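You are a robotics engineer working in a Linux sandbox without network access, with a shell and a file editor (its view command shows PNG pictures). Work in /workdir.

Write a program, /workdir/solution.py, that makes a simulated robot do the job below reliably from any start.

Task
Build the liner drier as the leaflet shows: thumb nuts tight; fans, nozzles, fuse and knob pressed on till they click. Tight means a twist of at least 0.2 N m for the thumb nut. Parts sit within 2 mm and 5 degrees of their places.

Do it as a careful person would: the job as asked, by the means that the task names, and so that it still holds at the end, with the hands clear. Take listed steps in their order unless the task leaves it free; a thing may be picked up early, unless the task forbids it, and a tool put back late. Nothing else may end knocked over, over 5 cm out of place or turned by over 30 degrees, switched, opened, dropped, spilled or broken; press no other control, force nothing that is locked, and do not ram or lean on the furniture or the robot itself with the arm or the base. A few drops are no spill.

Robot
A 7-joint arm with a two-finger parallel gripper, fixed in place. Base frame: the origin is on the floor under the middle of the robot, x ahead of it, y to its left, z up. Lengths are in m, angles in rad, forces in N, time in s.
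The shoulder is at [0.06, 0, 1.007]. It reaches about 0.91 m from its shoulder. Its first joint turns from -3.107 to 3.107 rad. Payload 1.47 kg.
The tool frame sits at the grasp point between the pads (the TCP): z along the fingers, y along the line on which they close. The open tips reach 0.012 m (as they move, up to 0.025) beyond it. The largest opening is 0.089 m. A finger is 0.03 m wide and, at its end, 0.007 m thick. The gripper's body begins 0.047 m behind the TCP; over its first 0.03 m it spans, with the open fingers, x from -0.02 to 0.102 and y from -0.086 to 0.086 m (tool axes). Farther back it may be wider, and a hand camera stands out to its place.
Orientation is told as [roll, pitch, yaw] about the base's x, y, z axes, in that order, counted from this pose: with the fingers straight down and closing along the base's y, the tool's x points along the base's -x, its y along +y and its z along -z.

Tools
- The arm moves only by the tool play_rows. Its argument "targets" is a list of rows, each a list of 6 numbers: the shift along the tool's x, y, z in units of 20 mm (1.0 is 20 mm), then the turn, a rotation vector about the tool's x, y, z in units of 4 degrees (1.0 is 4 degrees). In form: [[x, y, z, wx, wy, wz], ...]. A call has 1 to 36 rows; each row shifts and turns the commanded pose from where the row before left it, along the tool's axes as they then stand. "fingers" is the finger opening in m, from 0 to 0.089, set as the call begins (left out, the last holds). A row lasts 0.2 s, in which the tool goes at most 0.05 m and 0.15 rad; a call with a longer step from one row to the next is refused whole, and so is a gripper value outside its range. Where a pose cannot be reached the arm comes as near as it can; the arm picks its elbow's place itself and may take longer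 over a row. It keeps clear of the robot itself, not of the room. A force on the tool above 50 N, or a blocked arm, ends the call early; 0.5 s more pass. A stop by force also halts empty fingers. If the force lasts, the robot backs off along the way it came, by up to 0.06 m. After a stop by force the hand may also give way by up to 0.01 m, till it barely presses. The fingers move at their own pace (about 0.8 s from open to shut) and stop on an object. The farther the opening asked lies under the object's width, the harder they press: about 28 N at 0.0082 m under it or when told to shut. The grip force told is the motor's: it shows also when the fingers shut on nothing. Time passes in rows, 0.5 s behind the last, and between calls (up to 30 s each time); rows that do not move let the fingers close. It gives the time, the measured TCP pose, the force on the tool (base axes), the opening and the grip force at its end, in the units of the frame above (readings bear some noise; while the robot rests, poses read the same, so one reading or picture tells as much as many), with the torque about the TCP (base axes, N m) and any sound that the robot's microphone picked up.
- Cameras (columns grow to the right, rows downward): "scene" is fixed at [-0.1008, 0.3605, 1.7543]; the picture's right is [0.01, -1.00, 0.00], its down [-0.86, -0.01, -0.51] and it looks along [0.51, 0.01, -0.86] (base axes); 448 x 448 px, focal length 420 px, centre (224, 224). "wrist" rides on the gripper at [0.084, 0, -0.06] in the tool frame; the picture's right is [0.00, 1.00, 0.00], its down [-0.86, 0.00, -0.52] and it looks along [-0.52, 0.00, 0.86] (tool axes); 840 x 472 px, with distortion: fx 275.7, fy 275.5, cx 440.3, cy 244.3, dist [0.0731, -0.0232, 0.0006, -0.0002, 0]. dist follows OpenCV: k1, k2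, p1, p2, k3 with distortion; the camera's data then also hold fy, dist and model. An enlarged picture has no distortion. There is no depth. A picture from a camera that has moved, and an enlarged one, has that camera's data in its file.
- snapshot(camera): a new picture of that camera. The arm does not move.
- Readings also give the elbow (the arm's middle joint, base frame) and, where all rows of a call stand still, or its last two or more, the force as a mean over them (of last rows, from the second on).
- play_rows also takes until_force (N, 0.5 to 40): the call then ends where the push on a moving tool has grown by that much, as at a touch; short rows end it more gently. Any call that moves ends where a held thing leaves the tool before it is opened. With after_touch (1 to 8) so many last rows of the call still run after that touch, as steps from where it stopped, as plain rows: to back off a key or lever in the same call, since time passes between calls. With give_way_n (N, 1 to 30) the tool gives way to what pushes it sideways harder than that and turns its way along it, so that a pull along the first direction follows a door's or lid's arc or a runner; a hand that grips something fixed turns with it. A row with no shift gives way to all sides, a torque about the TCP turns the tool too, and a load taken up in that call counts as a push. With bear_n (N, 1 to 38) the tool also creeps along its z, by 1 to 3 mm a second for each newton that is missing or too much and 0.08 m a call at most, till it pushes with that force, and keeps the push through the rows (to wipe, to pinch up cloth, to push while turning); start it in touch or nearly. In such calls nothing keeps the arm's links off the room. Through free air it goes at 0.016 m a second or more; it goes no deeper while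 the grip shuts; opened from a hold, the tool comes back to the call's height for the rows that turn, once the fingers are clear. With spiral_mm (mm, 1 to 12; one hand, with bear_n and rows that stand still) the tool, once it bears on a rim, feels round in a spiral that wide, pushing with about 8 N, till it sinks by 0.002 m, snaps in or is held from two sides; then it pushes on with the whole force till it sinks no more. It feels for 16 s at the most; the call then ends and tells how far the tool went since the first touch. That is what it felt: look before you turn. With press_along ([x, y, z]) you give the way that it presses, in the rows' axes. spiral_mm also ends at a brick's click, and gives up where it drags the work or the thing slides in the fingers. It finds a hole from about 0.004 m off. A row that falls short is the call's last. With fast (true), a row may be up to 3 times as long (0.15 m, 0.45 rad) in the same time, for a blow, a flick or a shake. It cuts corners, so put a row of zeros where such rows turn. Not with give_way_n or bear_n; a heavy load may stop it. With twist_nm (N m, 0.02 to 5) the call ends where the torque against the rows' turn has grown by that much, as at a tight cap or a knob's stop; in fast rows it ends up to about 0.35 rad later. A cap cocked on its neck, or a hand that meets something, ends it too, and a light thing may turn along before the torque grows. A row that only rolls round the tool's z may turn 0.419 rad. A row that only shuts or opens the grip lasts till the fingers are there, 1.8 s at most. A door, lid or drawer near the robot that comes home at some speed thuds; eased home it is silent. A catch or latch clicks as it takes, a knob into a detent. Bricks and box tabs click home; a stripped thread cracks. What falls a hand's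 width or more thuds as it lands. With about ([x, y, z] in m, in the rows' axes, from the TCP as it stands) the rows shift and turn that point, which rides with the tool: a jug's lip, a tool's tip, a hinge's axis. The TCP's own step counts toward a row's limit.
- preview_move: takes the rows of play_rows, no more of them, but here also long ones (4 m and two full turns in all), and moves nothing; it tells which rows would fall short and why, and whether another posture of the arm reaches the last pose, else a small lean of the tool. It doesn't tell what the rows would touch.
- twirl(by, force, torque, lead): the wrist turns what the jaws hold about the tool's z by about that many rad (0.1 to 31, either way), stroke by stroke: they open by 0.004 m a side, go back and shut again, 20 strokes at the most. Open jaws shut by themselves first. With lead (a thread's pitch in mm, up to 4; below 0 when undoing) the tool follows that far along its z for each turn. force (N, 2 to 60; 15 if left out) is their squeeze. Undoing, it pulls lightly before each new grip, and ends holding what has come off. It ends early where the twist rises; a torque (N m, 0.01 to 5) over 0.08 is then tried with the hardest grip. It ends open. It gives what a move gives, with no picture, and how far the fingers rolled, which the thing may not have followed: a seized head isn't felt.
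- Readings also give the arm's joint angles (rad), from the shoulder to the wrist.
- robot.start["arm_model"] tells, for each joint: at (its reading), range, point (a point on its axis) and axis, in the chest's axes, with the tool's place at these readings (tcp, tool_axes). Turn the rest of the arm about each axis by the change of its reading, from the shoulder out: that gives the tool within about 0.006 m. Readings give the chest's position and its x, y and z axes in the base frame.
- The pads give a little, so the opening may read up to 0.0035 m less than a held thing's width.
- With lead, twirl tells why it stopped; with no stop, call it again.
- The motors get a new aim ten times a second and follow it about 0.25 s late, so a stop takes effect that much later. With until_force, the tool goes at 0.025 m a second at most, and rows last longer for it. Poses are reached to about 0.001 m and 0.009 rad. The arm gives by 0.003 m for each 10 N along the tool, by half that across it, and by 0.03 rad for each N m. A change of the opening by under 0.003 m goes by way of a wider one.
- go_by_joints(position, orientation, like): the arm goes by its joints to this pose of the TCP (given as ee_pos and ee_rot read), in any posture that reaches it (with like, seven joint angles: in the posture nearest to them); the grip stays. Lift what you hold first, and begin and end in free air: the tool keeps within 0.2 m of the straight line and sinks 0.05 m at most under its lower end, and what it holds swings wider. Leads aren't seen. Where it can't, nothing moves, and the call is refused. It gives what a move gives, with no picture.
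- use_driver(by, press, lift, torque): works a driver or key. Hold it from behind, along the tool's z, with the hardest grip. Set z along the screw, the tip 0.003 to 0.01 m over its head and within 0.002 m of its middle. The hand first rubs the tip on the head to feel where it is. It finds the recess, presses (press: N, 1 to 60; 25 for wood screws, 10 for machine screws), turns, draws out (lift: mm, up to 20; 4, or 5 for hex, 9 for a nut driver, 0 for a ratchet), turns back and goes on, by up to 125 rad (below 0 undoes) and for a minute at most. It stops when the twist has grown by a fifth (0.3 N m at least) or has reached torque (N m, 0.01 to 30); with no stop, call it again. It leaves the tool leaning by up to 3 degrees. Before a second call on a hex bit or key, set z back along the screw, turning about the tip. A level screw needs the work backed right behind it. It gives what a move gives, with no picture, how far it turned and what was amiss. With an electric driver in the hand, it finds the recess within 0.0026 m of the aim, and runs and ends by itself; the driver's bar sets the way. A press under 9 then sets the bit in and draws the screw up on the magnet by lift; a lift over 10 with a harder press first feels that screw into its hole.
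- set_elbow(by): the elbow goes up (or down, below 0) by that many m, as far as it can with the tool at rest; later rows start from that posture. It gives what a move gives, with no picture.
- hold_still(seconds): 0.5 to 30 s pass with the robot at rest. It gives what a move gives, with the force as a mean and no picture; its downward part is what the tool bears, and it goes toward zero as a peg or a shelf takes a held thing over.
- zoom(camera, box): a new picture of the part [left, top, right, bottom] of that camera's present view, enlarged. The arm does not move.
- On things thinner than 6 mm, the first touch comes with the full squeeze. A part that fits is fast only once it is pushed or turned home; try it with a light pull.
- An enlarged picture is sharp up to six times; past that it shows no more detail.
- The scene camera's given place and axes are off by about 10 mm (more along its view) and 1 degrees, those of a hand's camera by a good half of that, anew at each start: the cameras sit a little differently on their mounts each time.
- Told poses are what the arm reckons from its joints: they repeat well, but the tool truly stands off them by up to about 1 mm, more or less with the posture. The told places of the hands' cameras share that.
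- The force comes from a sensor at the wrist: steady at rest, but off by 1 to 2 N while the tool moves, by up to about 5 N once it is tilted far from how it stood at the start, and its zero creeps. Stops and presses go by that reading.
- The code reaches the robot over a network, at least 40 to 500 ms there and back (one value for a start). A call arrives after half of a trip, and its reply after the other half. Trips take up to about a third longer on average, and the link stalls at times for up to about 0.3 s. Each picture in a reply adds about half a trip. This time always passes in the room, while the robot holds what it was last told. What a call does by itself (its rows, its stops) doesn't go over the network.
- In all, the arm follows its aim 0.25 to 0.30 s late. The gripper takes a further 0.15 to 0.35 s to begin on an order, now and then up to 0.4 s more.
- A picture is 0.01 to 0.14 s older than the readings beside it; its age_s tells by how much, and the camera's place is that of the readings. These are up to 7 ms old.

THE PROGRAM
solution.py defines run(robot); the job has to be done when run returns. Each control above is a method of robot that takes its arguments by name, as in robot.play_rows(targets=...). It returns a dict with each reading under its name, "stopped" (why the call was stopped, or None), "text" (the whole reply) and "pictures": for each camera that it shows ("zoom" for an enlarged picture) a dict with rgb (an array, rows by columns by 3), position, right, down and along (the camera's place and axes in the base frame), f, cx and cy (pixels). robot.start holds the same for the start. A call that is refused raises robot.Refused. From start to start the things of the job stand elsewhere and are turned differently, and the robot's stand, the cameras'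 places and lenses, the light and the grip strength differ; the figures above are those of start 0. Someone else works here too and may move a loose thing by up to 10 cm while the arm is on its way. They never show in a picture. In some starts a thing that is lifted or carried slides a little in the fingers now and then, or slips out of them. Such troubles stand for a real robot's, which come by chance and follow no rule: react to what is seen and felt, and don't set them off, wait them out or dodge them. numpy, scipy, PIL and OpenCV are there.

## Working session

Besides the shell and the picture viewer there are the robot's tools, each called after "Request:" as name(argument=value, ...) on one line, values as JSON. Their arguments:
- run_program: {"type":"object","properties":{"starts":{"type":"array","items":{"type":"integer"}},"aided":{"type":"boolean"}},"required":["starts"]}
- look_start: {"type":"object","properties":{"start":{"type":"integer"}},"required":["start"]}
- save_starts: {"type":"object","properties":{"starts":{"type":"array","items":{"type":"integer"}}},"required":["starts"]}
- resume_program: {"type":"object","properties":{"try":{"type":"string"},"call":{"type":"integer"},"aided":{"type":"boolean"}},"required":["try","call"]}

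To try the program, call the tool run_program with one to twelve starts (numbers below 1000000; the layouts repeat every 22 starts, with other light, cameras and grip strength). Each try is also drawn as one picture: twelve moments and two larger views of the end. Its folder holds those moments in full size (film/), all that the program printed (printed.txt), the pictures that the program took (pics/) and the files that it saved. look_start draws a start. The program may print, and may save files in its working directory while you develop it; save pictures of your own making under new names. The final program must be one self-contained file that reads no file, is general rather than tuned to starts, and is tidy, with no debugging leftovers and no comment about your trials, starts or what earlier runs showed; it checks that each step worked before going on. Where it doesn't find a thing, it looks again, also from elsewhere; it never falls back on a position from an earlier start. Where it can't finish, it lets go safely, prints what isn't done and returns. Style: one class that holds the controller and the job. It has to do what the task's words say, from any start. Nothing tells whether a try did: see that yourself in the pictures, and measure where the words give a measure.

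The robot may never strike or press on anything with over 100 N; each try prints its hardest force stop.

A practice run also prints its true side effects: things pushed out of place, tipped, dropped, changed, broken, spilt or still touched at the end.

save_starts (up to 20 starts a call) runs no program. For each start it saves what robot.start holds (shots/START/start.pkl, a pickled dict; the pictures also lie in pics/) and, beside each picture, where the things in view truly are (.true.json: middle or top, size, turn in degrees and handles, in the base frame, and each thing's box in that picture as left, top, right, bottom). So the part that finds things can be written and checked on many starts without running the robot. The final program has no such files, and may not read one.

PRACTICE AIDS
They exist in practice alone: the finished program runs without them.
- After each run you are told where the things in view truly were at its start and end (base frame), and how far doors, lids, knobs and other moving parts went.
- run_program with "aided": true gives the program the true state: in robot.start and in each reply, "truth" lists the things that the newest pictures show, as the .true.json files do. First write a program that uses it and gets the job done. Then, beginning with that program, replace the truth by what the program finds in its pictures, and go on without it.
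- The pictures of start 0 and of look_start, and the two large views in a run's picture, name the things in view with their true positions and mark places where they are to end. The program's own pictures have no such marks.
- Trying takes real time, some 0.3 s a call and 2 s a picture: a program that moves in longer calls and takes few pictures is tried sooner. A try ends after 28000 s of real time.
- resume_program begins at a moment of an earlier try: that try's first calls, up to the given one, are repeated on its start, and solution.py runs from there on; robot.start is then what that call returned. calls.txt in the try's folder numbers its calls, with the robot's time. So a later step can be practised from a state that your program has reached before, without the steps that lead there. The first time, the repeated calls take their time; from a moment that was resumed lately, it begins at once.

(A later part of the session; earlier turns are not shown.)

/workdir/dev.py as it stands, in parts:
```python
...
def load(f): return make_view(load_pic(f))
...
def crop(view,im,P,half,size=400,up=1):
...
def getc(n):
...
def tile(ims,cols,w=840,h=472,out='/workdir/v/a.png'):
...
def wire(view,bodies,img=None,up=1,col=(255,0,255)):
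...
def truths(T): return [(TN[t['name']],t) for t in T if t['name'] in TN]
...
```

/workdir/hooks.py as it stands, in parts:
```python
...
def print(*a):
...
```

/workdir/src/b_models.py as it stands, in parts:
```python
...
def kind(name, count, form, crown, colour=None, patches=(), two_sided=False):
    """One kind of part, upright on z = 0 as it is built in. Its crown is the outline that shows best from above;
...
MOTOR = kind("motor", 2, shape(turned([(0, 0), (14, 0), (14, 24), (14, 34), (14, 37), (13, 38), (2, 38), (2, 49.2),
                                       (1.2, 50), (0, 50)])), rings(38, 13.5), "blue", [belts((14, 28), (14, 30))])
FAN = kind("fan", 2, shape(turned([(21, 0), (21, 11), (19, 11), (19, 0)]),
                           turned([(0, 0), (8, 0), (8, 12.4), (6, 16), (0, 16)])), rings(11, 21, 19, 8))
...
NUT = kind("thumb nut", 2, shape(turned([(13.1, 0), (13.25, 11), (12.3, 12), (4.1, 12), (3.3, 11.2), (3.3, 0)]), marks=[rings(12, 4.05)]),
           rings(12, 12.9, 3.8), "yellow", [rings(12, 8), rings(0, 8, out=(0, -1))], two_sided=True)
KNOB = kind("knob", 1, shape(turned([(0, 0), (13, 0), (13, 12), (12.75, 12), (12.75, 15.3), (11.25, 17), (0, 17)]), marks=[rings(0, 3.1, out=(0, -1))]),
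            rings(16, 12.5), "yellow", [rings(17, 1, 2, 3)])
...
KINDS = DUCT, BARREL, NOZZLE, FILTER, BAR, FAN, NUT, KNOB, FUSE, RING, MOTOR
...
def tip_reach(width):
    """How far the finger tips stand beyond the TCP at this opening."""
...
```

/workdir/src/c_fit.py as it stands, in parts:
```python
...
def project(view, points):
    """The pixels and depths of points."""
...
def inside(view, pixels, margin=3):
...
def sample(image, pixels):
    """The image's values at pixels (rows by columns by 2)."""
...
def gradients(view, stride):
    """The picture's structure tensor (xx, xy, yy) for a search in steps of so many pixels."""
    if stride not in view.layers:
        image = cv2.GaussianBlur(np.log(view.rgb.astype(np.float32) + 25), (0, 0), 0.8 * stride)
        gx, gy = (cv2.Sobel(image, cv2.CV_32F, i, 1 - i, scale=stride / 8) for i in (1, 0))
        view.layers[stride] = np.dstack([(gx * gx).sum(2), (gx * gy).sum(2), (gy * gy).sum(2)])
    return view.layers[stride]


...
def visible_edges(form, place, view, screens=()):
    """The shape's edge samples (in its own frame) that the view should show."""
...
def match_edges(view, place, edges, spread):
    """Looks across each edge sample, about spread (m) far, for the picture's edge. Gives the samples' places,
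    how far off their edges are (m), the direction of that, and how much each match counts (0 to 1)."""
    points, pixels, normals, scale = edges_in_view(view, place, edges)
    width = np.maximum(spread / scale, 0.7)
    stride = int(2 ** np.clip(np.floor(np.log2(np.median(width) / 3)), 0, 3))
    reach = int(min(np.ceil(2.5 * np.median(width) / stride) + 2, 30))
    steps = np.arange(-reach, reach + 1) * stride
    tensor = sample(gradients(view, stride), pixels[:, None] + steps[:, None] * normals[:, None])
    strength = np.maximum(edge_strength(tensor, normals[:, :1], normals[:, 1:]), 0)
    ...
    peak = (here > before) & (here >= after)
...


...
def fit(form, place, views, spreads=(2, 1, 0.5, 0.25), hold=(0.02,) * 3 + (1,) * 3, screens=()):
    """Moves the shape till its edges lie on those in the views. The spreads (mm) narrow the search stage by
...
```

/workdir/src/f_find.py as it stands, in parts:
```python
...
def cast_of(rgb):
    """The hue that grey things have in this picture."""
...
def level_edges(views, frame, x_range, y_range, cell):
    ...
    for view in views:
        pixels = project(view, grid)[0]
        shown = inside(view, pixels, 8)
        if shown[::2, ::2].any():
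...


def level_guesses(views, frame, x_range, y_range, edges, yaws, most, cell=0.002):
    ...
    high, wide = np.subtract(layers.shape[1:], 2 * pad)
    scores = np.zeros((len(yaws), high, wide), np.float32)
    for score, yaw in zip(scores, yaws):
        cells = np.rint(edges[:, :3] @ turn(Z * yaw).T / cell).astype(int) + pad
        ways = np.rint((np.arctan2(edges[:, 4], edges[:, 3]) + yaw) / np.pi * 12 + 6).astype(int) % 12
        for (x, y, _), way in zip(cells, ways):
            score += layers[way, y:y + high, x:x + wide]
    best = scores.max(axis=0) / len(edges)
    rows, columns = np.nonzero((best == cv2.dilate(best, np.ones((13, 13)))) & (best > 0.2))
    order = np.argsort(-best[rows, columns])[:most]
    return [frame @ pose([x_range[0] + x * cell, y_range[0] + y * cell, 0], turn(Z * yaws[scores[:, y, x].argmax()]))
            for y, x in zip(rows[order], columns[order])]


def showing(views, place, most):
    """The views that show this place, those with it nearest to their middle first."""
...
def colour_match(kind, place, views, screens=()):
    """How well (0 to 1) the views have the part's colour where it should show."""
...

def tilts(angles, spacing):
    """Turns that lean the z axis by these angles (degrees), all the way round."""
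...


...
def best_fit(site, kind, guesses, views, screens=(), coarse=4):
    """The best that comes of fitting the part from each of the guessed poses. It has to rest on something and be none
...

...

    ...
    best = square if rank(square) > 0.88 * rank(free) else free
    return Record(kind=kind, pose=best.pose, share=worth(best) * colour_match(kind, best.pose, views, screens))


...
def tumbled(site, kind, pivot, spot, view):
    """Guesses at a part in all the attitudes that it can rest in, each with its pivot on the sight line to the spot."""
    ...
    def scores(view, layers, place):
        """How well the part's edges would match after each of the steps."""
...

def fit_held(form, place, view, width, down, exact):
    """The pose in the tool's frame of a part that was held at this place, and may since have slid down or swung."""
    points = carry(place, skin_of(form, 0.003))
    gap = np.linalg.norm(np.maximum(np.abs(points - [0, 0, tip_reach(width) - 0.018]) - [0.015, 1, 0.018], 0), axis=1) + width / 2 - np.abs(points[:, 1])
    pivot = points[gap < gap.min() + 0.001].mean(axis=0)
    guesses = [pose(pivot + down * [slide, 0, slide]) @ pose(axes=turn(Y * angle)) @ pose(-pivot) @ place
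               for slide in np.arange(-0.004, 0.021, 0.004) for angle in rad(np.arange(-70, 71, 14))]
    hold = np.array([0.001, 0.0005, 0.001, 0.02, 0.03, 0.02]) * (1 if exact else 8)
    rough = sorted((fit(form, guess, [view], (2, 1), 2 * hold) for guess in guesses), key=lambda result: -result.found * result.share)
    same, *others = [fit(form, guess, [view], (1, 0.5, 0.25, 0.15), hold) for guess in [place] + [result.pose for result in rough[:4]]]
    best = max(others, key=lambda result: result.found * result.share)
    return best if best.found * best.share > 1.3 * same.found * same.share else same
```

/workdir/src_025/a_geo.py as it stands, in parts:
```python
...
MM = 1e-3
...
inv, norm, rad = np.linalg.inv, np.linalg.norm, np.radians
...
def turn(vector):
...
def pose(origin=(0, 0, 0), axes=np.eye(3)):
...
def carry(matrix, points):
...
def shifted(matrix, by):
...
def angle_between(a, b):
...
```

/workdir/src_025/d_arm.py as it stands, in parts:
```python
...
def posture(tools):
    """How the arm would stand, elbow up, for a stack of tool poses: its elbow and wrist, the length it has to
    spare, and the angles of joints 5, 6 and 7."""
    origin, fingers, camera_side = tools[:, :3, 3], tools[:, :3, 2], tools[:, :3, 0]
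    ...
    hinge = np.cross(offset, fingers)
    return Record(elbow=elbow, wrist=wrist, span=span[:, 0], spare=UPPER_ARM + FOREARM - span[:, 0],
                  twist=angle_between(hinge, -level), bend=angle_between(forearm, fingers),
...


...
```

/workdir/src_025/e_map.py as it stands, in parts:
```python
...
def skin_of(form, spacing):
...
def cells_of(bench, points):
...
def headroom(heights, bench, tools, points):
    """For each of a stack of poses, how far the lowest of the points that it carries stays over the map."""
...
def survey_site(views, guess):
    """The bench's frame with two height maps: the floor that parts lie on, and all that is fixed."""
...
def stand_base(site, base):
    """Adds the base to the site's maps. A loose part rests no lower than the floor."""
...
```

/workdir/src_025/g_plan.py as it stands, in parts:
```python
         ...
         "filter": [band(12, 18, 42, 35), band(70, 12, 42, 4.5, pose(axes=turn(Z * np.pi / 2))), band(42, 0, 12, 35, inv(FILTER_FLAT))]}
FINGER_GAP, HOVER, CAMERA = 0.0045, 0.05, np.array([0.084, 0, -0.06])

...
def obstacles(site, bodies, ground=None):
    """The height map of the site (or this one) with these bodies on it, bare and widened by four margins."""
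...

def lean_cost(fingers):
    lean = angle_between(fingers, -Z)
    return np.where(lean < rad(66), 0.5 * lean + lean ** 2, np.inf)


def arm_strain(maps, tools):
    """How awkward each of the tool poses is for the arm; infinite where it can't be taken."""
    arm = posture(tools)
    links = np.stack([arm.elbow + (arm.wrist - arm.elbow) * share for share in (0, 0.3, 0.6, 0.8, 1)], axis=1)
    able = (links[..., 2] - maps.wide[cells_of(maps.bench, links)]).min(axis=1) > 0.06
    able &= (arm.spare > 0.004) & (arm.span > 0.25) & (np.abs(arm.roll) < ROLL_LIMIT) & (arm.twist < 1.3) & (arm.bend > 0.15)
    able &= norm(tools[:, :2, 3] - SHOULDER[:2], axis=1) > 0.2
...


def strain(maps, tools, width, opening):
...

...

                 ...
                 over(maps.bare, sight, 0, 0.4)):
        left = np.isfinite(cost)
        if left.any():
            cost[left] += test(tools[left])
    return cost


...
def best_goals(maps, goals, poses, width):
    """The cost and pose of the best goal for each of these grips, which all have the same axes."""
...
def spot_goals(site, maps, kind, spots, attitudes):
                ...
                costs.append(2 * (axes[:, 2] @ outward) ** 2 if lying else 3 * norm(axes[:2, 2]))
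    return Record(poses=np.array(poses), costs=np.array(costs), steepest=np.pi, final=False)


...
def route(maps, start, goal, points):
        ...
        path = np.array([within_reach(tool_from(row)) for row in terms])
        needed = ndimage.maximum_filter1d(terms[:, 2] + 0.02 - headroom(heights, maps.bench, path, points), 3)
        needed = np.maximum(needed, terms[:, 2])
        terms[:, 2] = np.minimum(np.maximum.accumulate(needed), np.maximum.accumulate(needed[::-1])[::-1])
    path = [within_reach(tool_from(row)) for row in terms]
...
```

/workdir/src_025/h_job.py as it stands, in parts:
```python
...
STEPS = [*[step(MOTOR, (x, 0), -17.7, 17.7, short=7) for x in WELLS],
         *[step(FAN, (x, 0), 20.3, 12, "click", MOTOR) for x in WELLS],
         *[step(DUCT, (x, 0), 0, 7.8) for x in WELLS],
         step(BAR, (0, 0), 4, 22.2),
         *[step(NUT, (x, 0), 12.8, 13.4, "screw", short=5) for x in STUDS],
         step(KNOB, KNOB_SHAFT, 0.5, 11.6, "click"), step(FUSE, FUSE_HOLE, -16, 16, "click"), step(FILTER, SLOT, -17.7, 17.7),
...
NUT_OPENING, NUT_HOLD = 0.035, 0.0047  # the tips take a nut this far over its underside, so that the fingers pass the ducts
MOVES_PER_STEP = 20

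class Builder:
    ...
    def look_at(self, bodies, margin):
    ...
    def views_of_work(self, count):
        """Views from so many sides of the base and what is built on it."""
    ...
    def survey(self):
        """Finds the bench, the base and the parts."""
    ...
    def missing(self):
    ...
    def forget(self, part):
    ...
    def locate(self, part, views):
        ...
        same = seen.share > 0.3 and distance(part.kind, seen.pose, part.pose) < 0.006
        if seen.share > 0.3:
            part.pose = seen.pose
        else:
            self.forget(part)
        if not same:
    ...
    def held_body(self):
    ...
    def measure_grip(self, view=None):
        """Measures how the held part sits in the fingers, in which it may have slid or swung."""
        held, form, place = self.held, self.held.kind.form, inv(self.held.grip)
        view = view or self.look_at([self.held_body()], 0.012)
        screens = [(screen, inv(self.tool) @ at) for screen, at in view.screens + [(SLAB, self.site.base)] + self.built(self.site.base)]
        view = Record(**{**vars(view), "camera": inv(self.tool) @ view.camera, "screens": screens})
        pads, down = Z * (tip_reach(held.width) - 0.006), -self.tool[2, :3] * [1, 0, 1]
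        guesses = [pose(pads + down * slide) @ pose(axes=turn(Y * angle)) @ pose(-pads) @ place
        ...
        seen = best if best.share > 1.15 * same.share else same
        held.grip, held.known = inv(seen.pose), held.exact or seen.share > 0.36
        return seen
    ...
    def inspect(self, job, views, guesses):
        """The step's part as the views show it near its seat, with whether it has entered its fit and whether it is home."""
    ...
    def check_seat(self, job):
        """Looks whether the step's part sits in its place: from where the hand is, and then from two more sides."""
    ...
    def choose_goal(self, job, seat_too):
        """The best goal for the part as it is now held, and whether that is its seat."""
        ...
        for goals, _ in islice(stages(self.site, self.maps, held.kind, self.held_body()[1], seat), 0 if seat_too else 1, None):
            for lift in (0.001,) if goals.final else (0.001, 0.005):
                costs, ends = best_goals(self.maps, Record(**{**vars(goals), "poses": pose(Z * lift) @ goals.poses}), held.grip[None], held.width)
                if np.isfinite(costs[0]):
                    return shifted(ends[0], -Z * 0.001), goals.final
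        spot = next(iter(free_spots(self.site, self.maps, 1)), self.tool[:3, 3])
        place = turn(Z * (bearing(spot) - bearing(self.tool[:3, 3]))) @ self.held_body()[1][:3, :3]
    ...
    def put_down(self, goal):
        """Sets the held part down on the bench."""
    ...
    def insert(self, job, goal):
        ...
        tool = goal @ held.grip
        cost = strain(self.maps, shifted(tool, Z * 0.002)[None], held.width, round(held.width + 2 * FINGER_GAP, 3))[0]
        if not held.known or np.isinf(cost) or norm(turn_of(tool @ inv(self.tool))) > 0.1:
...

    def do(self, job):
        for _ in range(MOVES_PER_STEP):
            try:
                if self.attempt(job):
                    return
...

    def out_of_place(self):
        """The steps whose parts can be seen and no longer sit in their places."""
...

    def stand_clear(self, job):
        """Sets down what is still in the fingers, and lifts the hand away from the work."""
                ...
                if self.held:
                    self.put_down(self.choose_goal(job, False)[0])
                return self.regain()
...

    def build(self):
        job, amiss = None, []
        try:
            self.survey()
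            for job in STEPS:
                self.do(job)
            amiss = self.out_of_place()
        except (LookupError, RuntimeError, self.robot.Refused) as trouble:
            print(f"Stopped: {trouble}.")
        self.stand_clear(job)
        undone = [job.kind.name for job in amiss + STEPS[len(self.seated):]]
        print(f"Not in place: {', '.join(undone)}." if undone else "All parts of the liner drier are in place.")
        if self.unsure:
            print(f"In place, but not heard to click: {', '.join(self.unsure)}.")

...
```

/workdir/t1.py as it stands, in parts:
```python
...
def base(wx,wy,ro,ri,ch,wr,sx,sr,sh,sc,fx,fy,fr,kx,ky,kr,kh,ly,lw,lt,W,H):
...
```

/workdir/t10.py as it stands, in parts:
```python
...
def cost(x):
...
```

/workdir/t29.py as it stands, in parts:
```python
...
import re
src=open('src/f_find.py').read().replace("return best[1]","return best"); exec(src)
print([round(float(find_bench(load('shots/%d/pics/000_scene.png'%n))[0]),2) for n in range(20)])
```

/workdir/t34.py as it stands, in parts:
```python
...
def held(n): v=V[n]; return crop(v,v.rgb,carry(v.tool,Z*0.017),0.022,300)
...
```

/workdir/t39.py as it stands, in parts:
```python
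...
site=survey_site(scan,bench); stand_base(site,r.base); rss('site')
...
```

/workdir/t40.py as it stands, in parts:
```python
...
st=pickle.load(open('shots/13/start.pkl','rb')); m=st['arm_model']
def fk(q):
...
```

View /workdir/v/a.png

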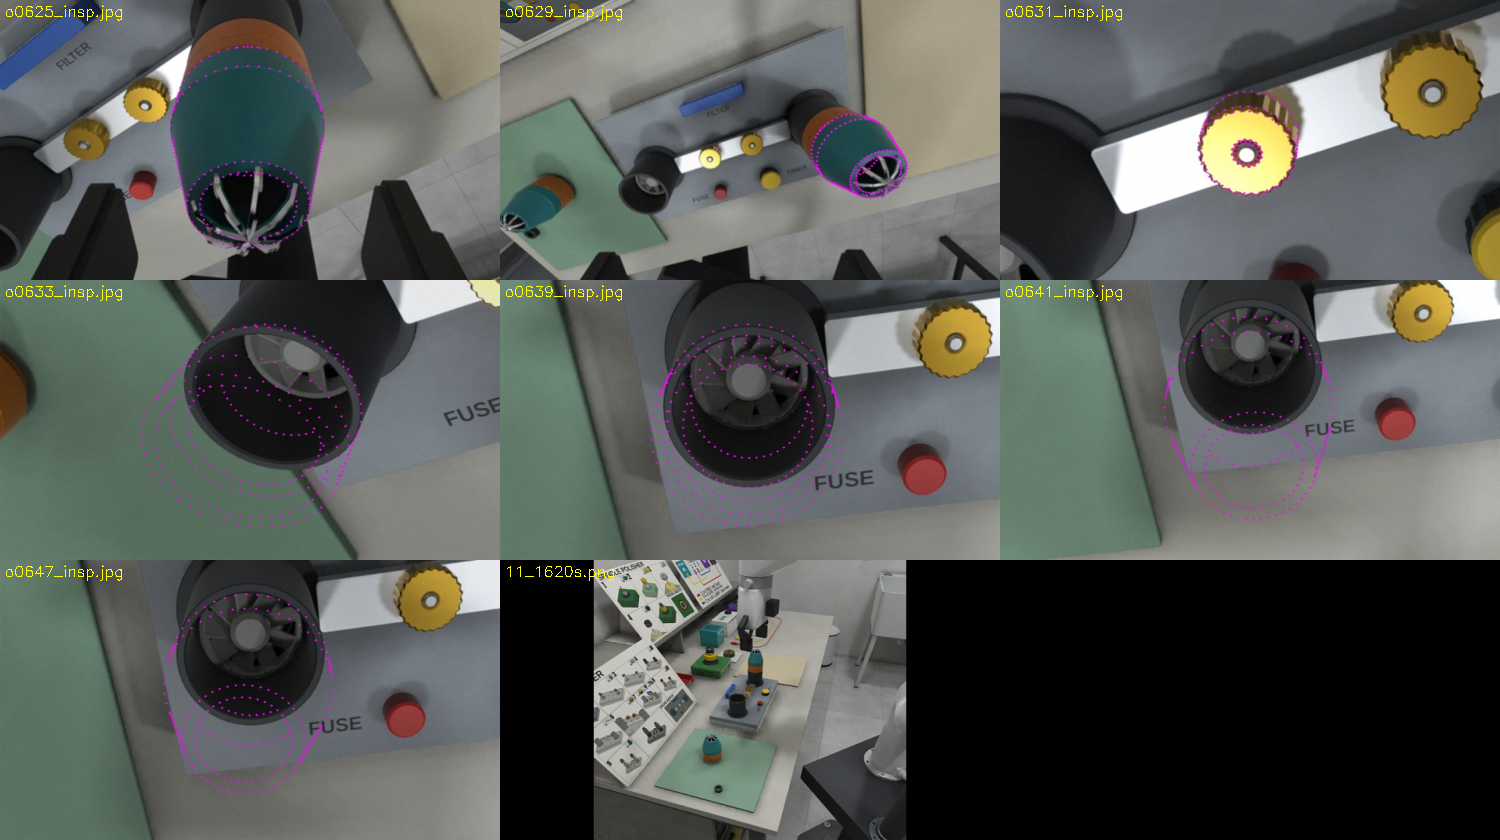

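```bash
cd /workdir && python3 - <<'E'
def sub(p,*pairs):
    s=open(p).read()
    for a,b in pairs:
        assert s.count(a)==1,(p,a,s.count(a)); s=s.replace(a,b)
    open(p,'w').write(s)
sub('src/c_fit.py',
('''    """The picture's structure tensor (xx, xy, yy) for a search in steps of so many pixels."""''',
 '''    """The picture's structure tensor (xx, xy, yy) for a search in steps of so many pixels, on a grid as coarse."""'''),
('''cv2.Sobel(image, cv2.CV_32F, i, 1 - i, scale=stride / 8) for i in (1, 0))''','''cv2.Sobel(image, cv2.CV_32F, i, 1 - i, scale=stride / 8)[::stride, ::stride] for i in (1, 0))'''),
('''sample(gradients(view, stride), pixels[:, None] + steps[:, None] * normals[:, None])''','''sample(gradients(view, stride), (pixels[:, None] + steps[:, None] * normals[:, None]) / stride)'''))
s=open('src/f_find.py').read()
s=s[:s.index('def fit_held')]+'''def fit_held(form, place, view, width, down, exact):
    """The pose in the tool's frame of a part that was held at this place, and may since have slid down or swung."""
    def evidence(result):
        return result.found * result.share

    points = carry(place, skin_of(form, 0.003))
    off_pads = norm(np.maximum(np.abs(points - Z * (tip_reach(width) - 0.018)) - [0.015, 1, 0.018], 0), axis=1) - np.abs(points[:, 1])
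    pivot = points[off_pads < off_pads.min() + 0.001].mean(axis=0)
    guesses = [pose(pivot + down * [slide, 0, slide], turn(Y * angle)) @ pose(-pivot) @ place
               for slide in np.arange(-0.004, 0.021, 0.004) for angle in rad(np.arange(-70, 71, 14))]
    hold = np.array([0.001, 0.0005, 0.001, 0.02, 0.03, 0.02]) * (1 if exact else 8)
    rough = sorted((fit(form, guess, [view], (2, 1), hold * [4, 1, 4, 1, 4, 1]) for guess in guesses), key=evidence)
    same, *others = [fit(form, guess, [view], (1, 0.5, 0.25, 0.15), hold) for guess in [place] + [result.pose for result in rough[-8:]]]
    best = max(others, key=evidence)
    return best if evidence(best) > 1.3 * evidence(same) else same


'''
open('src/f_find.py','w').write(s)
sub('src/f_find.py',
('''    scores = np.zeros((len(yaws), high, wide), np.float32)
    for score, yaw in zip(scores, yaws):
''','''    best, best_yaw = np.zeros((2, high, wide), np.float32)
    for yaw in yaws:
'''),
('''        for (x, y, _), way in zip(cells, ways):
            score += layers[way, y:y + high, x:x + wide]
    best = scores.max(axis=0) / len(edges)
''','''        score = sum(layers[way, y:y + high, x:x + wide] for (x, y, _), way in zip(cells, ways)) / len(edges)
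        best, best_yaw = np.maximum(best, score), np.where(score > best, yaw, best_yaw)
'''),
('''turn(Z * yaws[scores[:, y, x].argmax()]))''','''turn(Z * best_yaw[y, x]))'''))
sub('src/d_arm.py',
('''    """How the arm would stand, elbow up, for a stack of tool poses: its elbow and wrist, the length it has to
    spare, and the angles of joints 5, 6 and 7."""''','''    """How the arm would stand, elbow up, for a stack of tool poses: its elbow, its wrist and that joint's axis, the
    length it has to spare, and the angles of joints 5, 6 and 7."""'''),
('''Record(elbow=elbow, wrist=wrist, span''','''Record(elbow=elbow, wrist=wrist, hinge=hinge, span'''))
sub('src/g_plan.py',
('''def arm_strain(maps, tools):
    """How awkward each of the tool poses is for the arm; infinite where it can't be taken."""
    arm = posture(tools)
    links = np.stack([arm.elbow + (arm.wrist - arm.elbow) * share for share in (0, 0.3, 0.6, 0.8, 1)], axis=1)
    able = (links[..., 2] - maps.wide[cells_of(maps.bench, links)]).min(axis=1) > 0.06
    able &= (arm.spare''','''def arm_room(maps, arm):
    """How far the forearm, which widens along the wrist's axis, stays over the map in each of these postures."""
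    links = np.stack([arm.elbow + (arm.wrist - arm.elbow) * share + arm.hinge * side * min(share, 0.6)
                      for share in (0, 0.3, 0.5, 0.7, 0.85, 1) for side in (-0.14, 0, 0.14)], axis=1)
    return (links[..., 2] - maps.wide[cells_of(maps.bench, links)]).min(axis=1) - 0.075


def arm_strain(maps, tools):
    """How awkward each of the tool poses is for the arm; infinite where it can't be taken."""
    arm = posture(tools)
    able = (arm_room(maps, arm) > 0) & (arm.spare'''),
('''        needed = ndimage.maximum_filter1d(terms[:, 2] + 0.02 - headroom(heights, maps.bench, path, points), 3)
        needed = np.maximum(needed, terms[:, 2])
''','''        room = np.minimum(headroom(heights, maps.bench, path, points) - 0.02, arm_room(maps, posture(path)))
        needed = np.maximum(ndimage.maximum_filter1d(terms[:, 2] - room, 3), terms[:, 2])
'''),
('''def lean_cost(fingers):
    lean = angle_between(fingers, -Z)
    return np.where(lean < rad(66), 0.5 * lean + lean ** 2, np.inf)''','''def lean_cost(fingers, steepest=STEEPEST):
    lean = angle_between(fingers, -Z)
    return np.where(lean < steepest, 0.5 * lean + lean ** 2, np.inf)'''),
('''    lean = angle_between(fingers, -Z)
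    return goals.costs + lean_cost(fingers) + np.where(lean <= goals.steepest, 2 * lean * goals.final, np.inf)''',
'''    return goals.costs + lean_cost(fingers, goals.steepest) + 2 * angle_between(fingers, -Z) * goals.final'''),
('steepest=np.pi, final=False','steepest=STEEPEST, final=False'),
('''FINGER_GAP, HOVER, CAMERA = 0.0045, 0.05, np.array([0.084, 0, -0.06])''','''FINGER_GAP, HOVER, STEEPEST, CAMERA = 0.0045, 0.05, rad(66), np.array([0.084, 0, -0.06])'''))
s=open('src/h_job.py').read()
a=s.index("        pads, down = Z * (tip_reach(held.width)"); b=s.index("        held.grip, held.known = inv(seen.pose)")
s=s[:a]+"        seen = fit_held(held.kind.form, inv(held.grip), view, held.width, -self.tool[2, :3], held.exact)\n"+s[b:]
a=s.index("    def out_of_place(self)"); b=s.index("    def stand_clear")
s=s[:a]+'''    def undone(self):
        return [job for job in STEPS if not any(job is other for other in self.seated)]

    def check_work(self):
        """Strikes off the steps whose parts can be seen and no longer sit in their places, the uppermost first."""
        views = self.views_of_work(2)
        for job in self.seated[::-1]:
            if job.kind not in (MOTOR, FAN) and not self.inspect(job, views, [job.seat]).home and not self.check_seat(job).home:
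                self.seated = [other for other in self.seated if other is not job]

'''+s[b:]
a=s.index("    def build(self)"); b=s.index("        if self.unsure:")
s=s[:a]+'''    def build(self):
        try:
            self.survey()
            for _ in range(2):
                if self.undone():
                    for job in self.undone():
                        self.do(job)
                    self.check_work()
        except (LookupError, RuntimeError, self.robot.Refused) as trouble:
            print(f"Stopped: {trouble}.")
        self.stand_clear()
        undone = [job.kind.name for job in self.undone()]
        print(f"Not in place: {', '.join(undone)}." if undone else "All parts of the liner drier are in place.")
'''+s[b:]
open('src/h_job.py','w').write(s)
sub('src/h_job.py',
('''        held, form, place = self.held, self.held.kind.form, inv(self.held.grip)
        view = view or self.look_at([self.held_body()], 0.012)
''','''        held, view = self.held, view or self.look_at([self.held_body()], 0.012)
'''),
('def stand_clear(self, job):','def stand_clear(self):'),
('self.put_down(self.choose_goal(job, False)[0])','self.put_down(self.choose_goal(self.undone()[0], False)[0])'),
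('''            for lift in (0.001,) if goals.final else (0.001, 0.005):
                costs, ends = best_goals(self.maps, Record(**{**vars(goals), "poses": pose(Z * lift) @ goals.poses}), held.grip[None], held.width)
                if np.isfinite(costs[0]):
                    return shifted(ends[0], -Z * 0.001), goals.final
''','''            for lift in (0.001, 0.003 if goals.final else 0.005):
                eased = Record(**{**vars(goals), "poses": pose(Z * lift) @ goals.poses, "steepest": goals.steepest + rad(3)})
                costs, ends = best_goals(self.maps, eased, held.grip[None], held.width)
                if np.isfinite(costs[0]):
                    return shifted(ends[0], -Z * (lift if goals.final else 0.001)), goals.final
'''),
('shifted(tool, Z * 0.002)[None], held.width','shifted(tool, Z * 0.004)[None], held.width'),
('''        if seen.share > 0.3:
            part.pose = seen.pose
        else:
            self.forget(part)''','''        if same or seen.share > 0.45:
            part.pose = seen.pose
        else:
            self.forget(part)'''),
('''    def do(self, job):
''','''    def do(self, job):
        if self.missing()[job.kind.name]:
            self.lost_near = carry(self.site.base, job.seat[:3, 3])
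'''),
('MOVES_PER_STEP = 20','MOVES_PER_STEP = 25'))
E
cat > t44.py <<'E'
# arm room over all logged poses
from dev import *
from t40 import fk
import re
for R in sorted(glob.glob('runs/025_*'))+sorted(glob.glob('runs/020_*'))+['runs/017_start19','runs/016_start0','runs/016_start10','runs/017_start15']:
    out=[];maps=None
    for l in open(R+'/full.txt'):
        if '=== step' in l:
            i=int(l.split()[2]); st=pickle.load(gzip.open(R+'/state%02d.pkl'%i)); site=Record(bench=st['site'][0],bare_floor=st['site'][1],bare_fixed=st['site'][2]); stand_base(site,st['site'][3])
            maps=obstacles(site,[(j.kind.form,site.base@j.seat) for j in STEPS[:i]]+[({k.name:k for k in KINDS}[k].form,p) for k,p in st['loose']])
        elif l.startswith('#') and maps:
            q=np.array(l.split('q[')[1].split(']')[0].split(),float); t=fk(q)[2]; r=arm_room(maps,posture(t[None]))[0]
            if r<0.02: out.append('%s:%d'%(l.split()[0],r*1000))
    print(R[5:],*out[:40])
E
export OMP_NUM_THREADS=1; python3 t44.py | cut -c1-330 & python3 t42.py 35:517 35:520 33:569 23:539 52:108 40:410 39:389 51:320 | cut -c1-120; wait; python3 t39.py
```

```text
025_start25
025_start26
025_start27
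025_start28
025_start34
025_start35 #366:0 #367:-4 #368:-1 #514:19 #515:19 #530:-70 #531:-73 #534:-85 #537:-68 #540:-86 #542:-86 #543:-86 #544:-67 #549:-64 #552:-90 #554:-108 #555:-108 #556:-87 #583:-45 #586:-70 #588:-76 #589:-76 #590:-76 #591:-38
025_start36
025_start39
025_start40 #381:7 #386:-10 #387:-7 #388:-7 #513:17 #515:-8 #516:-14 #517:-14
025_start46 #355:5 #357:-16 #358:-23 #359:-18 #360:-5
025_start51
025_start52
020_start23
020_start29
020_start33
020_start38
017_start19 #525:-2 #526:0 #527:0
016_start0 #550:-13 #552:-43 #553:-45 #554:-46 #555:2
016_start10
017_start15
13
start peak MB 101 cpu 0
bench peak MB 132 cpu 1
base peak MB 152 cpu 1
cal peak MB 182 cpu 2
site peak MB 255 cpu 3
parts peak MB 369 cpu 12
[('duct', np.float64(0.69)), ('duct', np.float64(0.58)), ('heater barrel', np.float64(0.67)), ('heater barrel', np.float64(0.66)), ('nozzle', np.float64(0.61)), ('nozzle', np.float64(0.6)), ('filter', np.float64(0.62)), ('clamp bar', np.float64(0.74)), ('fan', np.float64(0.68)), ('fan', np.float64(0.54)), ('thumb nut', np.float64(0.61)), ('thumb nut', np.float64(0.59)), ('knob', np.float64(0.58)), ('fuse', np.float64(0.67)), ('spare ring', np.float64(0.73)), ('motor', np.float64(0.54)), ('motor', np.float64(0.44))]
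layers MB 92.9082Traceback (most recent call last):
  File "/workdir/t42.py", line 1, in <module>
    from dev import *
  File "/workdir/dev.py", line 77, in <module>
    if os.path.exists('/workdir/v/a.png') and 'runs' not in os.getcwd(): os.remove('/workdir/v/a.png')
                                                                         ~~~~~~~~~^^^^^^^^^^^^^^^^^^^^
FileNotFoundError: [Errno 2] No such file or directory: '/workdir/v/a.png'
```

```bash
cd /workdir && sed -i "s/^if os.path.exists('\/workdir\/v\/a.png').*$/pass/" dev.py && cat > ed.py <<'E'
def sub(p,*pairs):
    s=open(p).read()
    for a,b in pairs:
        assert s.count(a)==1,(p,a,s.count(a)); s=s.replace(a,b)
    open(p,'w').write(s)
E
python3 - <<'E'
from ed import sub
sub('src/f_find.py',('''        pixels = project(view, grid)[0]
        shown = inside(view, pixels, 8)''','''        pixels = np.concatenate([project(view, rows)[0].astype(np.float32) for rows in np.array_split(grid, 16)])
        shown = inside(view, pixels, 8)'''))
sub('src/g_plan.py',('''        left = np.isfinite(cost)
        if left.any():
            cost[left] += test(tools[left])
''','''        left = np.flatnonzero(np.isfinite(cost))
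        for first in range(0, len(left), 400):
            cost[left[first:first + 400]] += test(tools[left[first:first + 400]])
'''))
E
cat t20.py; export OMP_NUM_THREADS=1; python3 t42.py 35:517 35:520 33:569 23:539 52:108 40:410 39:389 51:320 | cut -c1-120 & python3 t39.py | grep -v duct; wait
```

```text
from dev import *
KN={k.name:k for k in KINDS}
SEATS=[(MOTOR,(x,0,-10.7)) for x in WELLS]+[(FAN,(x,0,20.3)) for x in WELLS]+[(DUCT,(x,0,0)) for x in WELLS]+[(BAR,(0,0,4))]+[(NUT,(x,0,17.8)) for x in STUDS]+[(KNOB,(*KNOB_SHAFT,0.5)),(FUSE,(*FUSE_HOLE,-16)),(FILTER,(*SLOT,-17.7))]+[(BARREL,(x,0,57)) for x in WELLS]+[(NOZZLE,(x,0,84)) for x in WELLS]
def mk(n):
    bench,bf,bx,P=pickle.load(open('v/parts%d.pkl'%n,'rb')); E,B=pickle.load(open('/workdir/v/cal.pkl','rb'))[n]
    site=Record(bench=bench,bare_floor=bf,bare_fixed=bx); stand_base(site,B)
    return site,[Record(kind=KN[k],pose=p) for k,p,s in P]
if __name__=='__main__':
  for n in map(int,sys.argv[1:]):
    site,parts=mk(n); out=[]; T=time.time(); done=[]
    for kind,at in SEATS:
        seat=site.base@pose(np.array(at)*MM)
        part=min([p for p in parts if p.kind is kind],key=lambda p:norm(p.pose[:3,3]-seat[:3,3]))
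        parts=[p for p in parts if p is not part]
        maps=obstacles(site,[(p.kind.form,p.pose) for p in parts]+done); o=kind.name[:3]
        place=part.pose
        for i in range(4):
            t=time.time(); st,plan=next(((j,p) for j,(g,l) in enumerate(stages(site,maps,kind,place,seat)) for p in [best_transfer(maps,kind,place,g,l)] if p),(0,None)); t=time.time()-t
            if plan is None: o+=' NONE(r%.2f t%d)'%(norm((place[:3,3]-SHOULDER)[:2]),np.degrees(angle_between(place[:3,2],Z))); break
            le=[np.degrees(angle_between((p@plan.grip)[:3,2],-Z)) for p in (plan.start,plan.goal)]
            o+=':'+('S%d='%st if st else '')+'%.1f'%plan.cost+('(%d,%d)'%tuple(np.round(le)) if max(le)>7 else '')+(' %.0fs'%t if t>2 else '')
            if plan.final: break
            place=rested(site,kind.form,squared(kind,plan.goal))
        done.append((kind.form,seat)); out+=[o]*(len(o)>8)
    print(n,'%.0fs'%(time.time()-T),*out,flush=True)
start35 517 nozzle L 0.65 f148 [14.  -0.2 30.6] [ 0. 57. -2.] | SLID share 0.21 [1.7 0. 13.3] [-2.3 -15.5 2.4]
start35 520 nozzle L 0.26 f65 [ 8.7 -1.1 35. ] [ 3. 67.  2.] | SLID share 0.33 [-3.2 -0.2 11.1] [-1. 10.1 -0.1]
start39 389 filter  0.65 f44 [-2.9  0.3  4.6] [-0.  2. -1.] | SLID share 0.78 [-1.3 0.2 3.1] [-0.6 1.6 -0.7]
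start40 410 filter  0.55 f84 [-1.6 -0.6  3.2] [-0. -2. -0.] | SLID share 0.55 [-1.8 1. 3.5] [0.3 -0.2 0.2]
start51 320 thumb  L 0.52 f25 [-1.  -0.5  0.1] [0. 1. 0.] | SLID share 0.56 [-3. 0.1 3. ] [0.4 5.4 0.4]
start52 108 fan  0.51 f73 [-2.   0.2 -3.6] [-0.  1.  0.] | SLID share 0.49 [0.1 -0.4 -4.8] [0.1 2.1 0. ]
start23 539 nozzle  0.67 f100 [ 0.8 -0.2 11.1] [-1.  1.  0.] | SLID share 0.65 [-0.2 0.9 10.5] [-0.9 1. 0. ]
start33 569 filter  0.77 f95 [ 0.4 -0.3  3.4] [-1.  4. -1.] | SLID share 0.75 [-1.4 -0.1 8.1] [-0.1 20.5 -0.3]
nozzle 3 new [0.26 0.34 0.65] old [0.21 0.23 0.33]
filter 3 new [0.55 0.57 0.65] old [0.55 0.59 0.75]
fan 1 new [0.51 0.51 0.51] old [0.49 0.49 0.49]
thumb nut 1 new [0.52 0.52 0.52] old [0.56 0.56 0.56]
13
start peak MB 102 cpu 0
bench peak MB 132 cpu 1
base peak MB 152 cpu 2
cal peak MB 182 cpu 2
site peak MB 229 cpu 4
parts peak MB 316 cpu 11
layers MB 92.9082
```

```bash
cd /workdir && export OMP_NUM_THREADS=1; (python3 t15.py 0 1 2 3 4 5 6; python3 t20.py 0 1 2 3 4 5 6) > v/r1.txt 2>&1 & (python3 t15.py 7 8 10 11 15 16 19; python3 t20.py 7 8 10 11 15 16 19) > v/r2.txt 2>&1; wait; cat v/r1.txt v/r2.txt | sed 's/ b \[.*\]\] / /' | cut -c1-260
```

```text
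0 t1+15 duc:0.65,0.67 hea:0.56,0.57 noz:0.52,0.46 fil:0.50 cla:0.73 e3 6°/0 fan:0.59,0.42 thu:0.61,0.48 kno:0.49 fus:0.68 spa:0.75 mot:0.50,0.46
1 t2+12 duc:0.61,0.68 hea:0.61,0.65 noz:0.52,0.59 fil:0.57 cla:0.87 fan:0.51,0.57 thu:0.56,0.49 kno:0.59 fus:0.56 spa:0.66 mot:0.52 e3,0.49 e4
2 t1+8 duc:0.55,0.75 hea:0.68,0.59 noz:0.61,0.55 fil:0.60 cla:0.71 4°/0 fan:0.60,0.60 thu:0.61,0.51 e357 20°/0 kno:0.41 e588 0°/28 fus:0.59 spa:0.70 mot:0.58,0.58
3 t1+8 duc:0.70,0.65 hea:0.61,0.58 noz:0.57,0.55 fil:0.60 cla:0.55 fan:0.56,0.52 thu:0.60,0.58 kno:0.65 fus:0.62 spa:0.57 mot:0.55,0.49
4 t1+9 duc:0.64,0.71 hea:0.65,0.60 noz:0.61,0.49 fil:0.62 cla:0.66 fan:0.53 e3 18°/12,0.66 thu:0.58,0.56 kno:0.57 fus:0.66 spa:0.65 mot:0.50,0.44
5 t1+8 duc:0.72,0.68 hea:0.57,0.68 noz:0.60,0.60 fil:0.62 cla:0.78 e3 fan:0.57,0.58 thu:0.58,0.65 kno:0.59 fus:0.66 spa:0.58 mot:0.58,0.50
6 t1+9 duc:0.65,0.58 hea:0.59,0.63 noz:0.52,0.48 fil:0.59 cla:0.76 fan:0.56,0.62 thu:0.58,0.64 kno:0.58 fus:0.60 spa:0.54 mot:0.52,0.53
0 19s mot:S3=3.5(40,40) 4s:S1=3.1(30,60):0.3 duc:0.6(10,10) fil:S1=4.1(25,65):0.1 noz:0.6(16,0) noz:S3=1.6(38,4) 2s:S3=0.3:S1=5.1(41,65):0.2
1 10s mot:S3=0.4 2s:S1=3.2(55,35):0.3 thu:S1=0.6:0.3 kno:2.0(11,20) fil:S1=4.8(25,65):0.1
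2 5s mot:2.0(4,20) thu:1.0(20,0) fil:S1=4.0(25,65):0.1
3 5s mot:1.9(15,15) fil:S1=4.5(25,65):0.1 noz:1.8(13,20)
4 6s mot:1.0(10,10) fan:1.1(19,0) fil:S1=4.0(25,65):0.1 noz:2.7(4,20)
5 11s mot:1.6(10,10) fan:S1=2.5(23,35):0.4 fil:S1=4.0(25,65):0.1
6 10s thu:S1=1.1(15,15):0.3 fil:S1=3.9(25,65):0.1 hea:1.2(2,15)
7 t1+13 duc:0.63,0.63 hea:0.66,0.61 noz:0.58,0.46 fil:0.55 cla:0.69 fan:0.61,0.59 thu:0.51,0.49 kno:0.67 fus:0.65 spa:0.76 mot:0.58,0.57
8 t2+10 duc:0.58,0.57 hea:0.61,0.55 noz:0.62,0.52 fil:0.58 cla:0.82 fan:0.58,0.58 thu:0.60,0.59 kno:0.58 fus:0.59 spa:0.60 mot:0.53,0.61
10 t1+8 duc:0.65,0.73 hea:0.72,0.65 noz:0.55,0.65 fil:0.63 cla:0.52 e6 4°/25 fan:0.62,0.63 thu:0.65,0.42 kno:0.59 fus:0.63 spa:0.68 mot:0.56,0.64
11 t1+13 duc:0.63,0.72 hea:0.59,0.62 noz:0.48,0.45 fil:0.57 cla:0.79 4°/0 fan:0.74 7°/0,0.49 thu:0.50,0.55 e4 44°/40 kno:0.52 fus:0.56 spa:0.62 mot:0.58,0.49
15 t1+14 duc:0.60,0.53 e3 hea:0.52,0.53 noz:0.50,0.47 fil:0.53 e3 cla:0.51 fan:0.65,0.48 thu:0.60,0.50 kno:0.68 fus:0.55 spa:0.68 mot:0.64,0.48
16 t1+8 duc:0.68,0.75 hea:0.67,0.69 noz:0.64,0.60 fil:0.58 cla:0.89 fan:0.63,0.63 thu:0.61,0.65 kno:0.67 fus:0.59 spa:0.64 mot:0.67,0.54
19 t1+12 duc:0.68,0.58 hea:0.53,0.56 noz:0.52,0.58 fil:0.56 cla:0.78 6°/0 fan:0.55,0.61 thu:0.56,0.64 kno:0.61 fus:0.50 spa:0.61 mot:0.48,0.46
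7 16s mot:S3=1.4(10,10) 3s:S1=3.1(30,60):0.3 thu:S1=3.0(23,55):0.3 thu:S1=2.4(4,40):0.3 fil:S1=4.6(25,65):0.1 noz:2.1(20,20) noz:1.9(15,15)
8 25s cla NONE(r0.79 t0) thu:S1=1.4(15,15):0.3 fil:S3=0.3 6s:S1=4.0(60,30):0.1 hea:0.3(15,0) noz:2.6(20,20)
10 16s duc:1.0(15,15) fil:S3=0.2 6s:S1=4.0(60,30):0.0 noz:1.0(10,10) noz:S1=3.8(40,55):0.2
11 11s fan:0.7(8,0) thu:S1=5.2(26,65):0.3 thu:S1=1.6(20,20):0.3 fil:S1=4.8(25,65):0.1 noz:1.3(12,10)
15 27s mot:1.9(20,20) duc:0.7(5,10) cla NONE(r0.81 t0) fil:S3=0.2 5s:S1=4.5(25,65):0.1 noz:S1=3.0(40,40):0.2
16 16s cla:S2=2.9(19,7) 7s:0.3 thu:S1=1.3(15,15):0.3 fil:S1=4.0(25,65):0.1 hea:0.5(13,5) noz:S1=2.6(34,45):0.2
19 9s thu:S1=0.8(10,10):0.3 fus:1.4(10,10) fil:S1=4.0(25,65):0.1 hea:0.5(8,5) hea:0.4(17,0) noz:S3=1.4(31,14):S1=5.1(41,65):0.2
```

```bash
cd /workdir && cat > t45.py <<'E'
from dev import *
ims=[]
for n in map(int,sys.argv[1:]):
    d=getc(n); V=d['views']; cast=np.median([cast_of(w.rgb) for w in V],0)
    for v in V: v.cast=cast
    site=survey_site(V,d['bench']); stand_base(site,d['B']); o=[]
    for k,t in truths(d['truth']):
        if k in (NUT,KNOB):
            c=np.array(t['centre']); near=showing(V,pose(c),3); rs=[best_fit(site,kk,tumbled(site,kk,kk.form.middle,c,near[0]),near) for kk in (NUT,KNOB)]
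            o.append('%s t%d: '%(k.name[:3],t['tilt'])+' '.join('%.2f(c%.2f)'%(r.share,colour_match(r.kind,r.pose,near)) for r in rs))
            if n==2:
                for r in rs: ims+= [crop(v,wire(v,[(r.kind.form,r.pose)],up=3),c,.025,250,3) for v in (near*3)[:3]]
    print(n,*o,sep=' | ',flush=True)
if ims: tile(ims,6,250,250)
E
export OMP_NUM_THREADS=1; python3 t45.py 0 1 2 3 4 5 6 & python3 t45.py 7 8 10 11 15 16 19; wait
```

```text
7 | thu t33: 0.51(c1.00) 0.34(c1.00) | thu t32: 0.49(c1.00) 0.31(c1.00) | kno t0: 0.43(c1.00) 0.67(c1.00)
0 | thu t0: 0.49(c1.00) 0.41(c1.00) | thu t0: 0.60(c1.00) 0.57(c1.00) | kno t0: 0.42(c1.00) 0.56(c1.00)
8 | thu t0: 0.60(c1.00) 0.40(c1.00) | thu t0: 0.59(c1.00) 0.44(c1.00) | kno t0: 0.30(c1.00) 0.59(c1.00)
1 | thu t0: 0.49(c1.00) 0.39(c1.00) | thu t0: 0.54(c1.00) 0.41(c1.00) | kno t27: 0.46(c1.00) 0.58(c1.00)
10 | thu t0: 0.65(c1.00) 0.45(c1.00) | thu t0: 0.43(c0.81) 0.37(c1.00) | kno t0: 0.38(c1.00) 0.63(c1.00)
2 | thu t0: 0.46(c0.81) 0.40(c1.00) | thu t0: 0.61(c1.00) 0.56(c1.00) | kno t28: 0.52(c1.00) 0.70(c1.00)
11 | thu t0: 0.48(c1.00) 0.40(c1.00) | thu t40: 0.55(c1.00) 0.32(c1.00) | kno t0: 0.39(c1.00) 0.52(c1.00)
3 | thu t0: 0.61(c1.00) 0.41(c1.00) | thu t0: 0.61(c1.00) 0.51(c1.00) | kno t0: 0.37(c1.00) 0.64(c1.00)
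15 | thu t0: 0.49(c1.00) 0.40(c1.00) | thu t0: 0.61(c1.00) 0.48(c1.00) | kno t0: 0.46(c1.00) 0.67(c1.00)
4 | thu t0: 0.58(c1.00) 0.37(c1.00) | thu t0: 0.55(c1.00) 0.37(c1.00) | kno t0: 0.42(c1.00) 0.56(c1.00)
16 | thu t0: 0.62(c1.00) 0.36(c1.00) | thu t0: 0.65(c1.00) 0.44(c0.87) | kno t0: 0.43(c1.00) 0.66(c1.00)
5 | thu t0: 0.59(c1.00) 0.46(c1.00) | thu t0: 0.64(c1.00) 0.40(c1.00) | kno t0: 0.40(c1.00) 0.59(c1.00)
6 | thu t0: 0.59(c1.00) 0.38(c1.00) | thu t0: 0.64(c1.00) 0.49(c1.00) | kno t0: 0.41(c1.00) 0.56(c1.00)
19 | thu t0: 0.59(c1.00) 0.39(c1.00) | thu t0: 0.64(c1.00) 0.44(c1.00) | kno t0: 0.50(c1.00) 0.60(c1.00)
```

View /workdir/v/a.png

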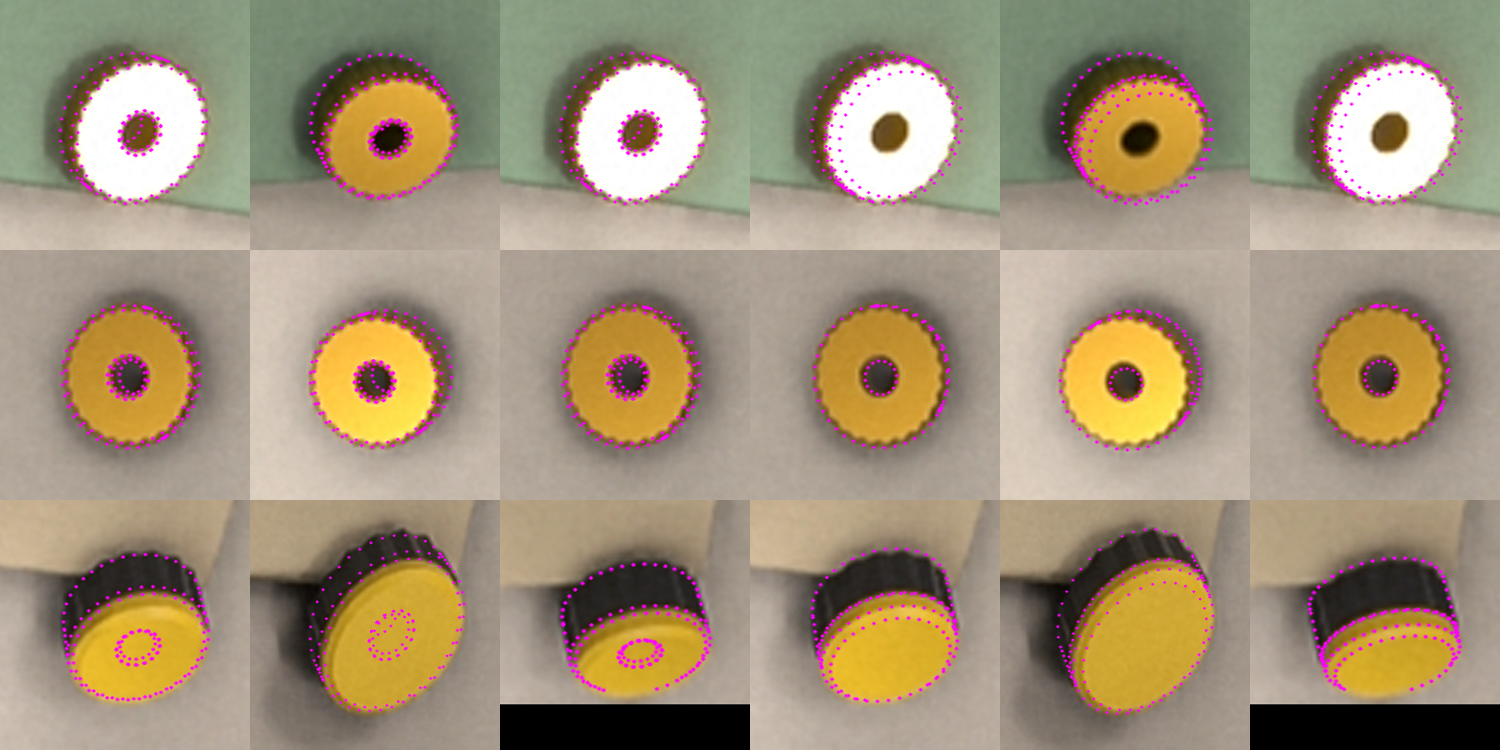

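```bash
cd /workdir && python3 - <<'E'
from ed import sub
sub('src/f_find.py',('''def tilts(angles''','''def bore_match(place, views, screens):
    """How well (0 to 1) the views show a thumb nut's bore, which tells it from the knob."""
    worth = [[1.0]]
    for view in views:
        edges = visible_edges(NUT.form, place, view, screens)
        bore = edges[norm(edges[:, :2], axis=1) < 0.0045]
        worth.append(match_edges(view, place, bore, 0.5 * MM)[3] if len(bore) else [])
    return min(np.concatenate(worth).mean() / 0.35, 1)


def tilts(angles'''),
('''    return Record(kind=kind, pose=best.pose, share=worth(best) * colour_match(kind, best.pose, views, screens))''',
'''    likeness = colour_match(kind, best.pose, views, screens) * (bore_match(best.pose, views, screens) if kind is NUT else 1)
    return Record(kind=kind, pose=best.pose, share=worth(best) * likeness)'''))
sub('t45.py',("colour_match(r.kind,r.pose,near))","bore_match(r.pose,near,[]))"))
E
sed -i 's/worth).mean() \/ 0.35, 1)/worth).mean() \/ 1, 1)/' src/f_find.py; export OMP_NUM_THREADS=1; python3 t45.py 0 1 2 3 4 5 6 > v/r1.txt & python3 t45.py 7 8 10 11 15 16 19 > v/r2.txt; wait; sed -i 's/worth).mean() \/ 1, 1)/worth).mean() \/ 0.35, 1)/' src/f_find.py; cat v/r1.txt v/r2.txt | sed -E 's/: [0-9.]+\(c([0-9.]+)\) [0-9.]+\(c[0-9.]+\)/ \1/g'
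```

```text
0 | thu t0 0.49 | thu t0 0.57 | kno t0 0.02
1 | thu t0 0.59 | thu t0 0.55 | kno t27 0.01
2 | thu t0 0.59 | thu t0 0.63 | kno t28 0.07
3 | thu t0 0.66 | thu t0 0.56 | kno t0 0.02
4 | thu t0 0.62 | thu t0 0.63 | kno t0 0.02
5 | thu t0 0.53 | thu t0 0.67 | kno t0 0.01
6 | thu t0 0.56 | thu t0 0.57 | kno t0 0.01
7 | thu t33 0.54 | thu t32 0.66 | kno t0 0.01
8 | thu t0 0.53 | thu t0 0.56 | kno t0 0.01
10 | thu t0 0.59 | thu t0 0.56 | kno t0 0.01
11 | thu t0 0.59 | thu t40 0.34 | kno t0 0.02
15 | thu t0 0.55 | thu t0 0.64 | kno t0 0.01
16 | thu t0 0.63 | thu t0 0.67 | kno t0 0.01
19 | thu t0 0.58 | thu t0 0.56 | kno t0 0.01
```

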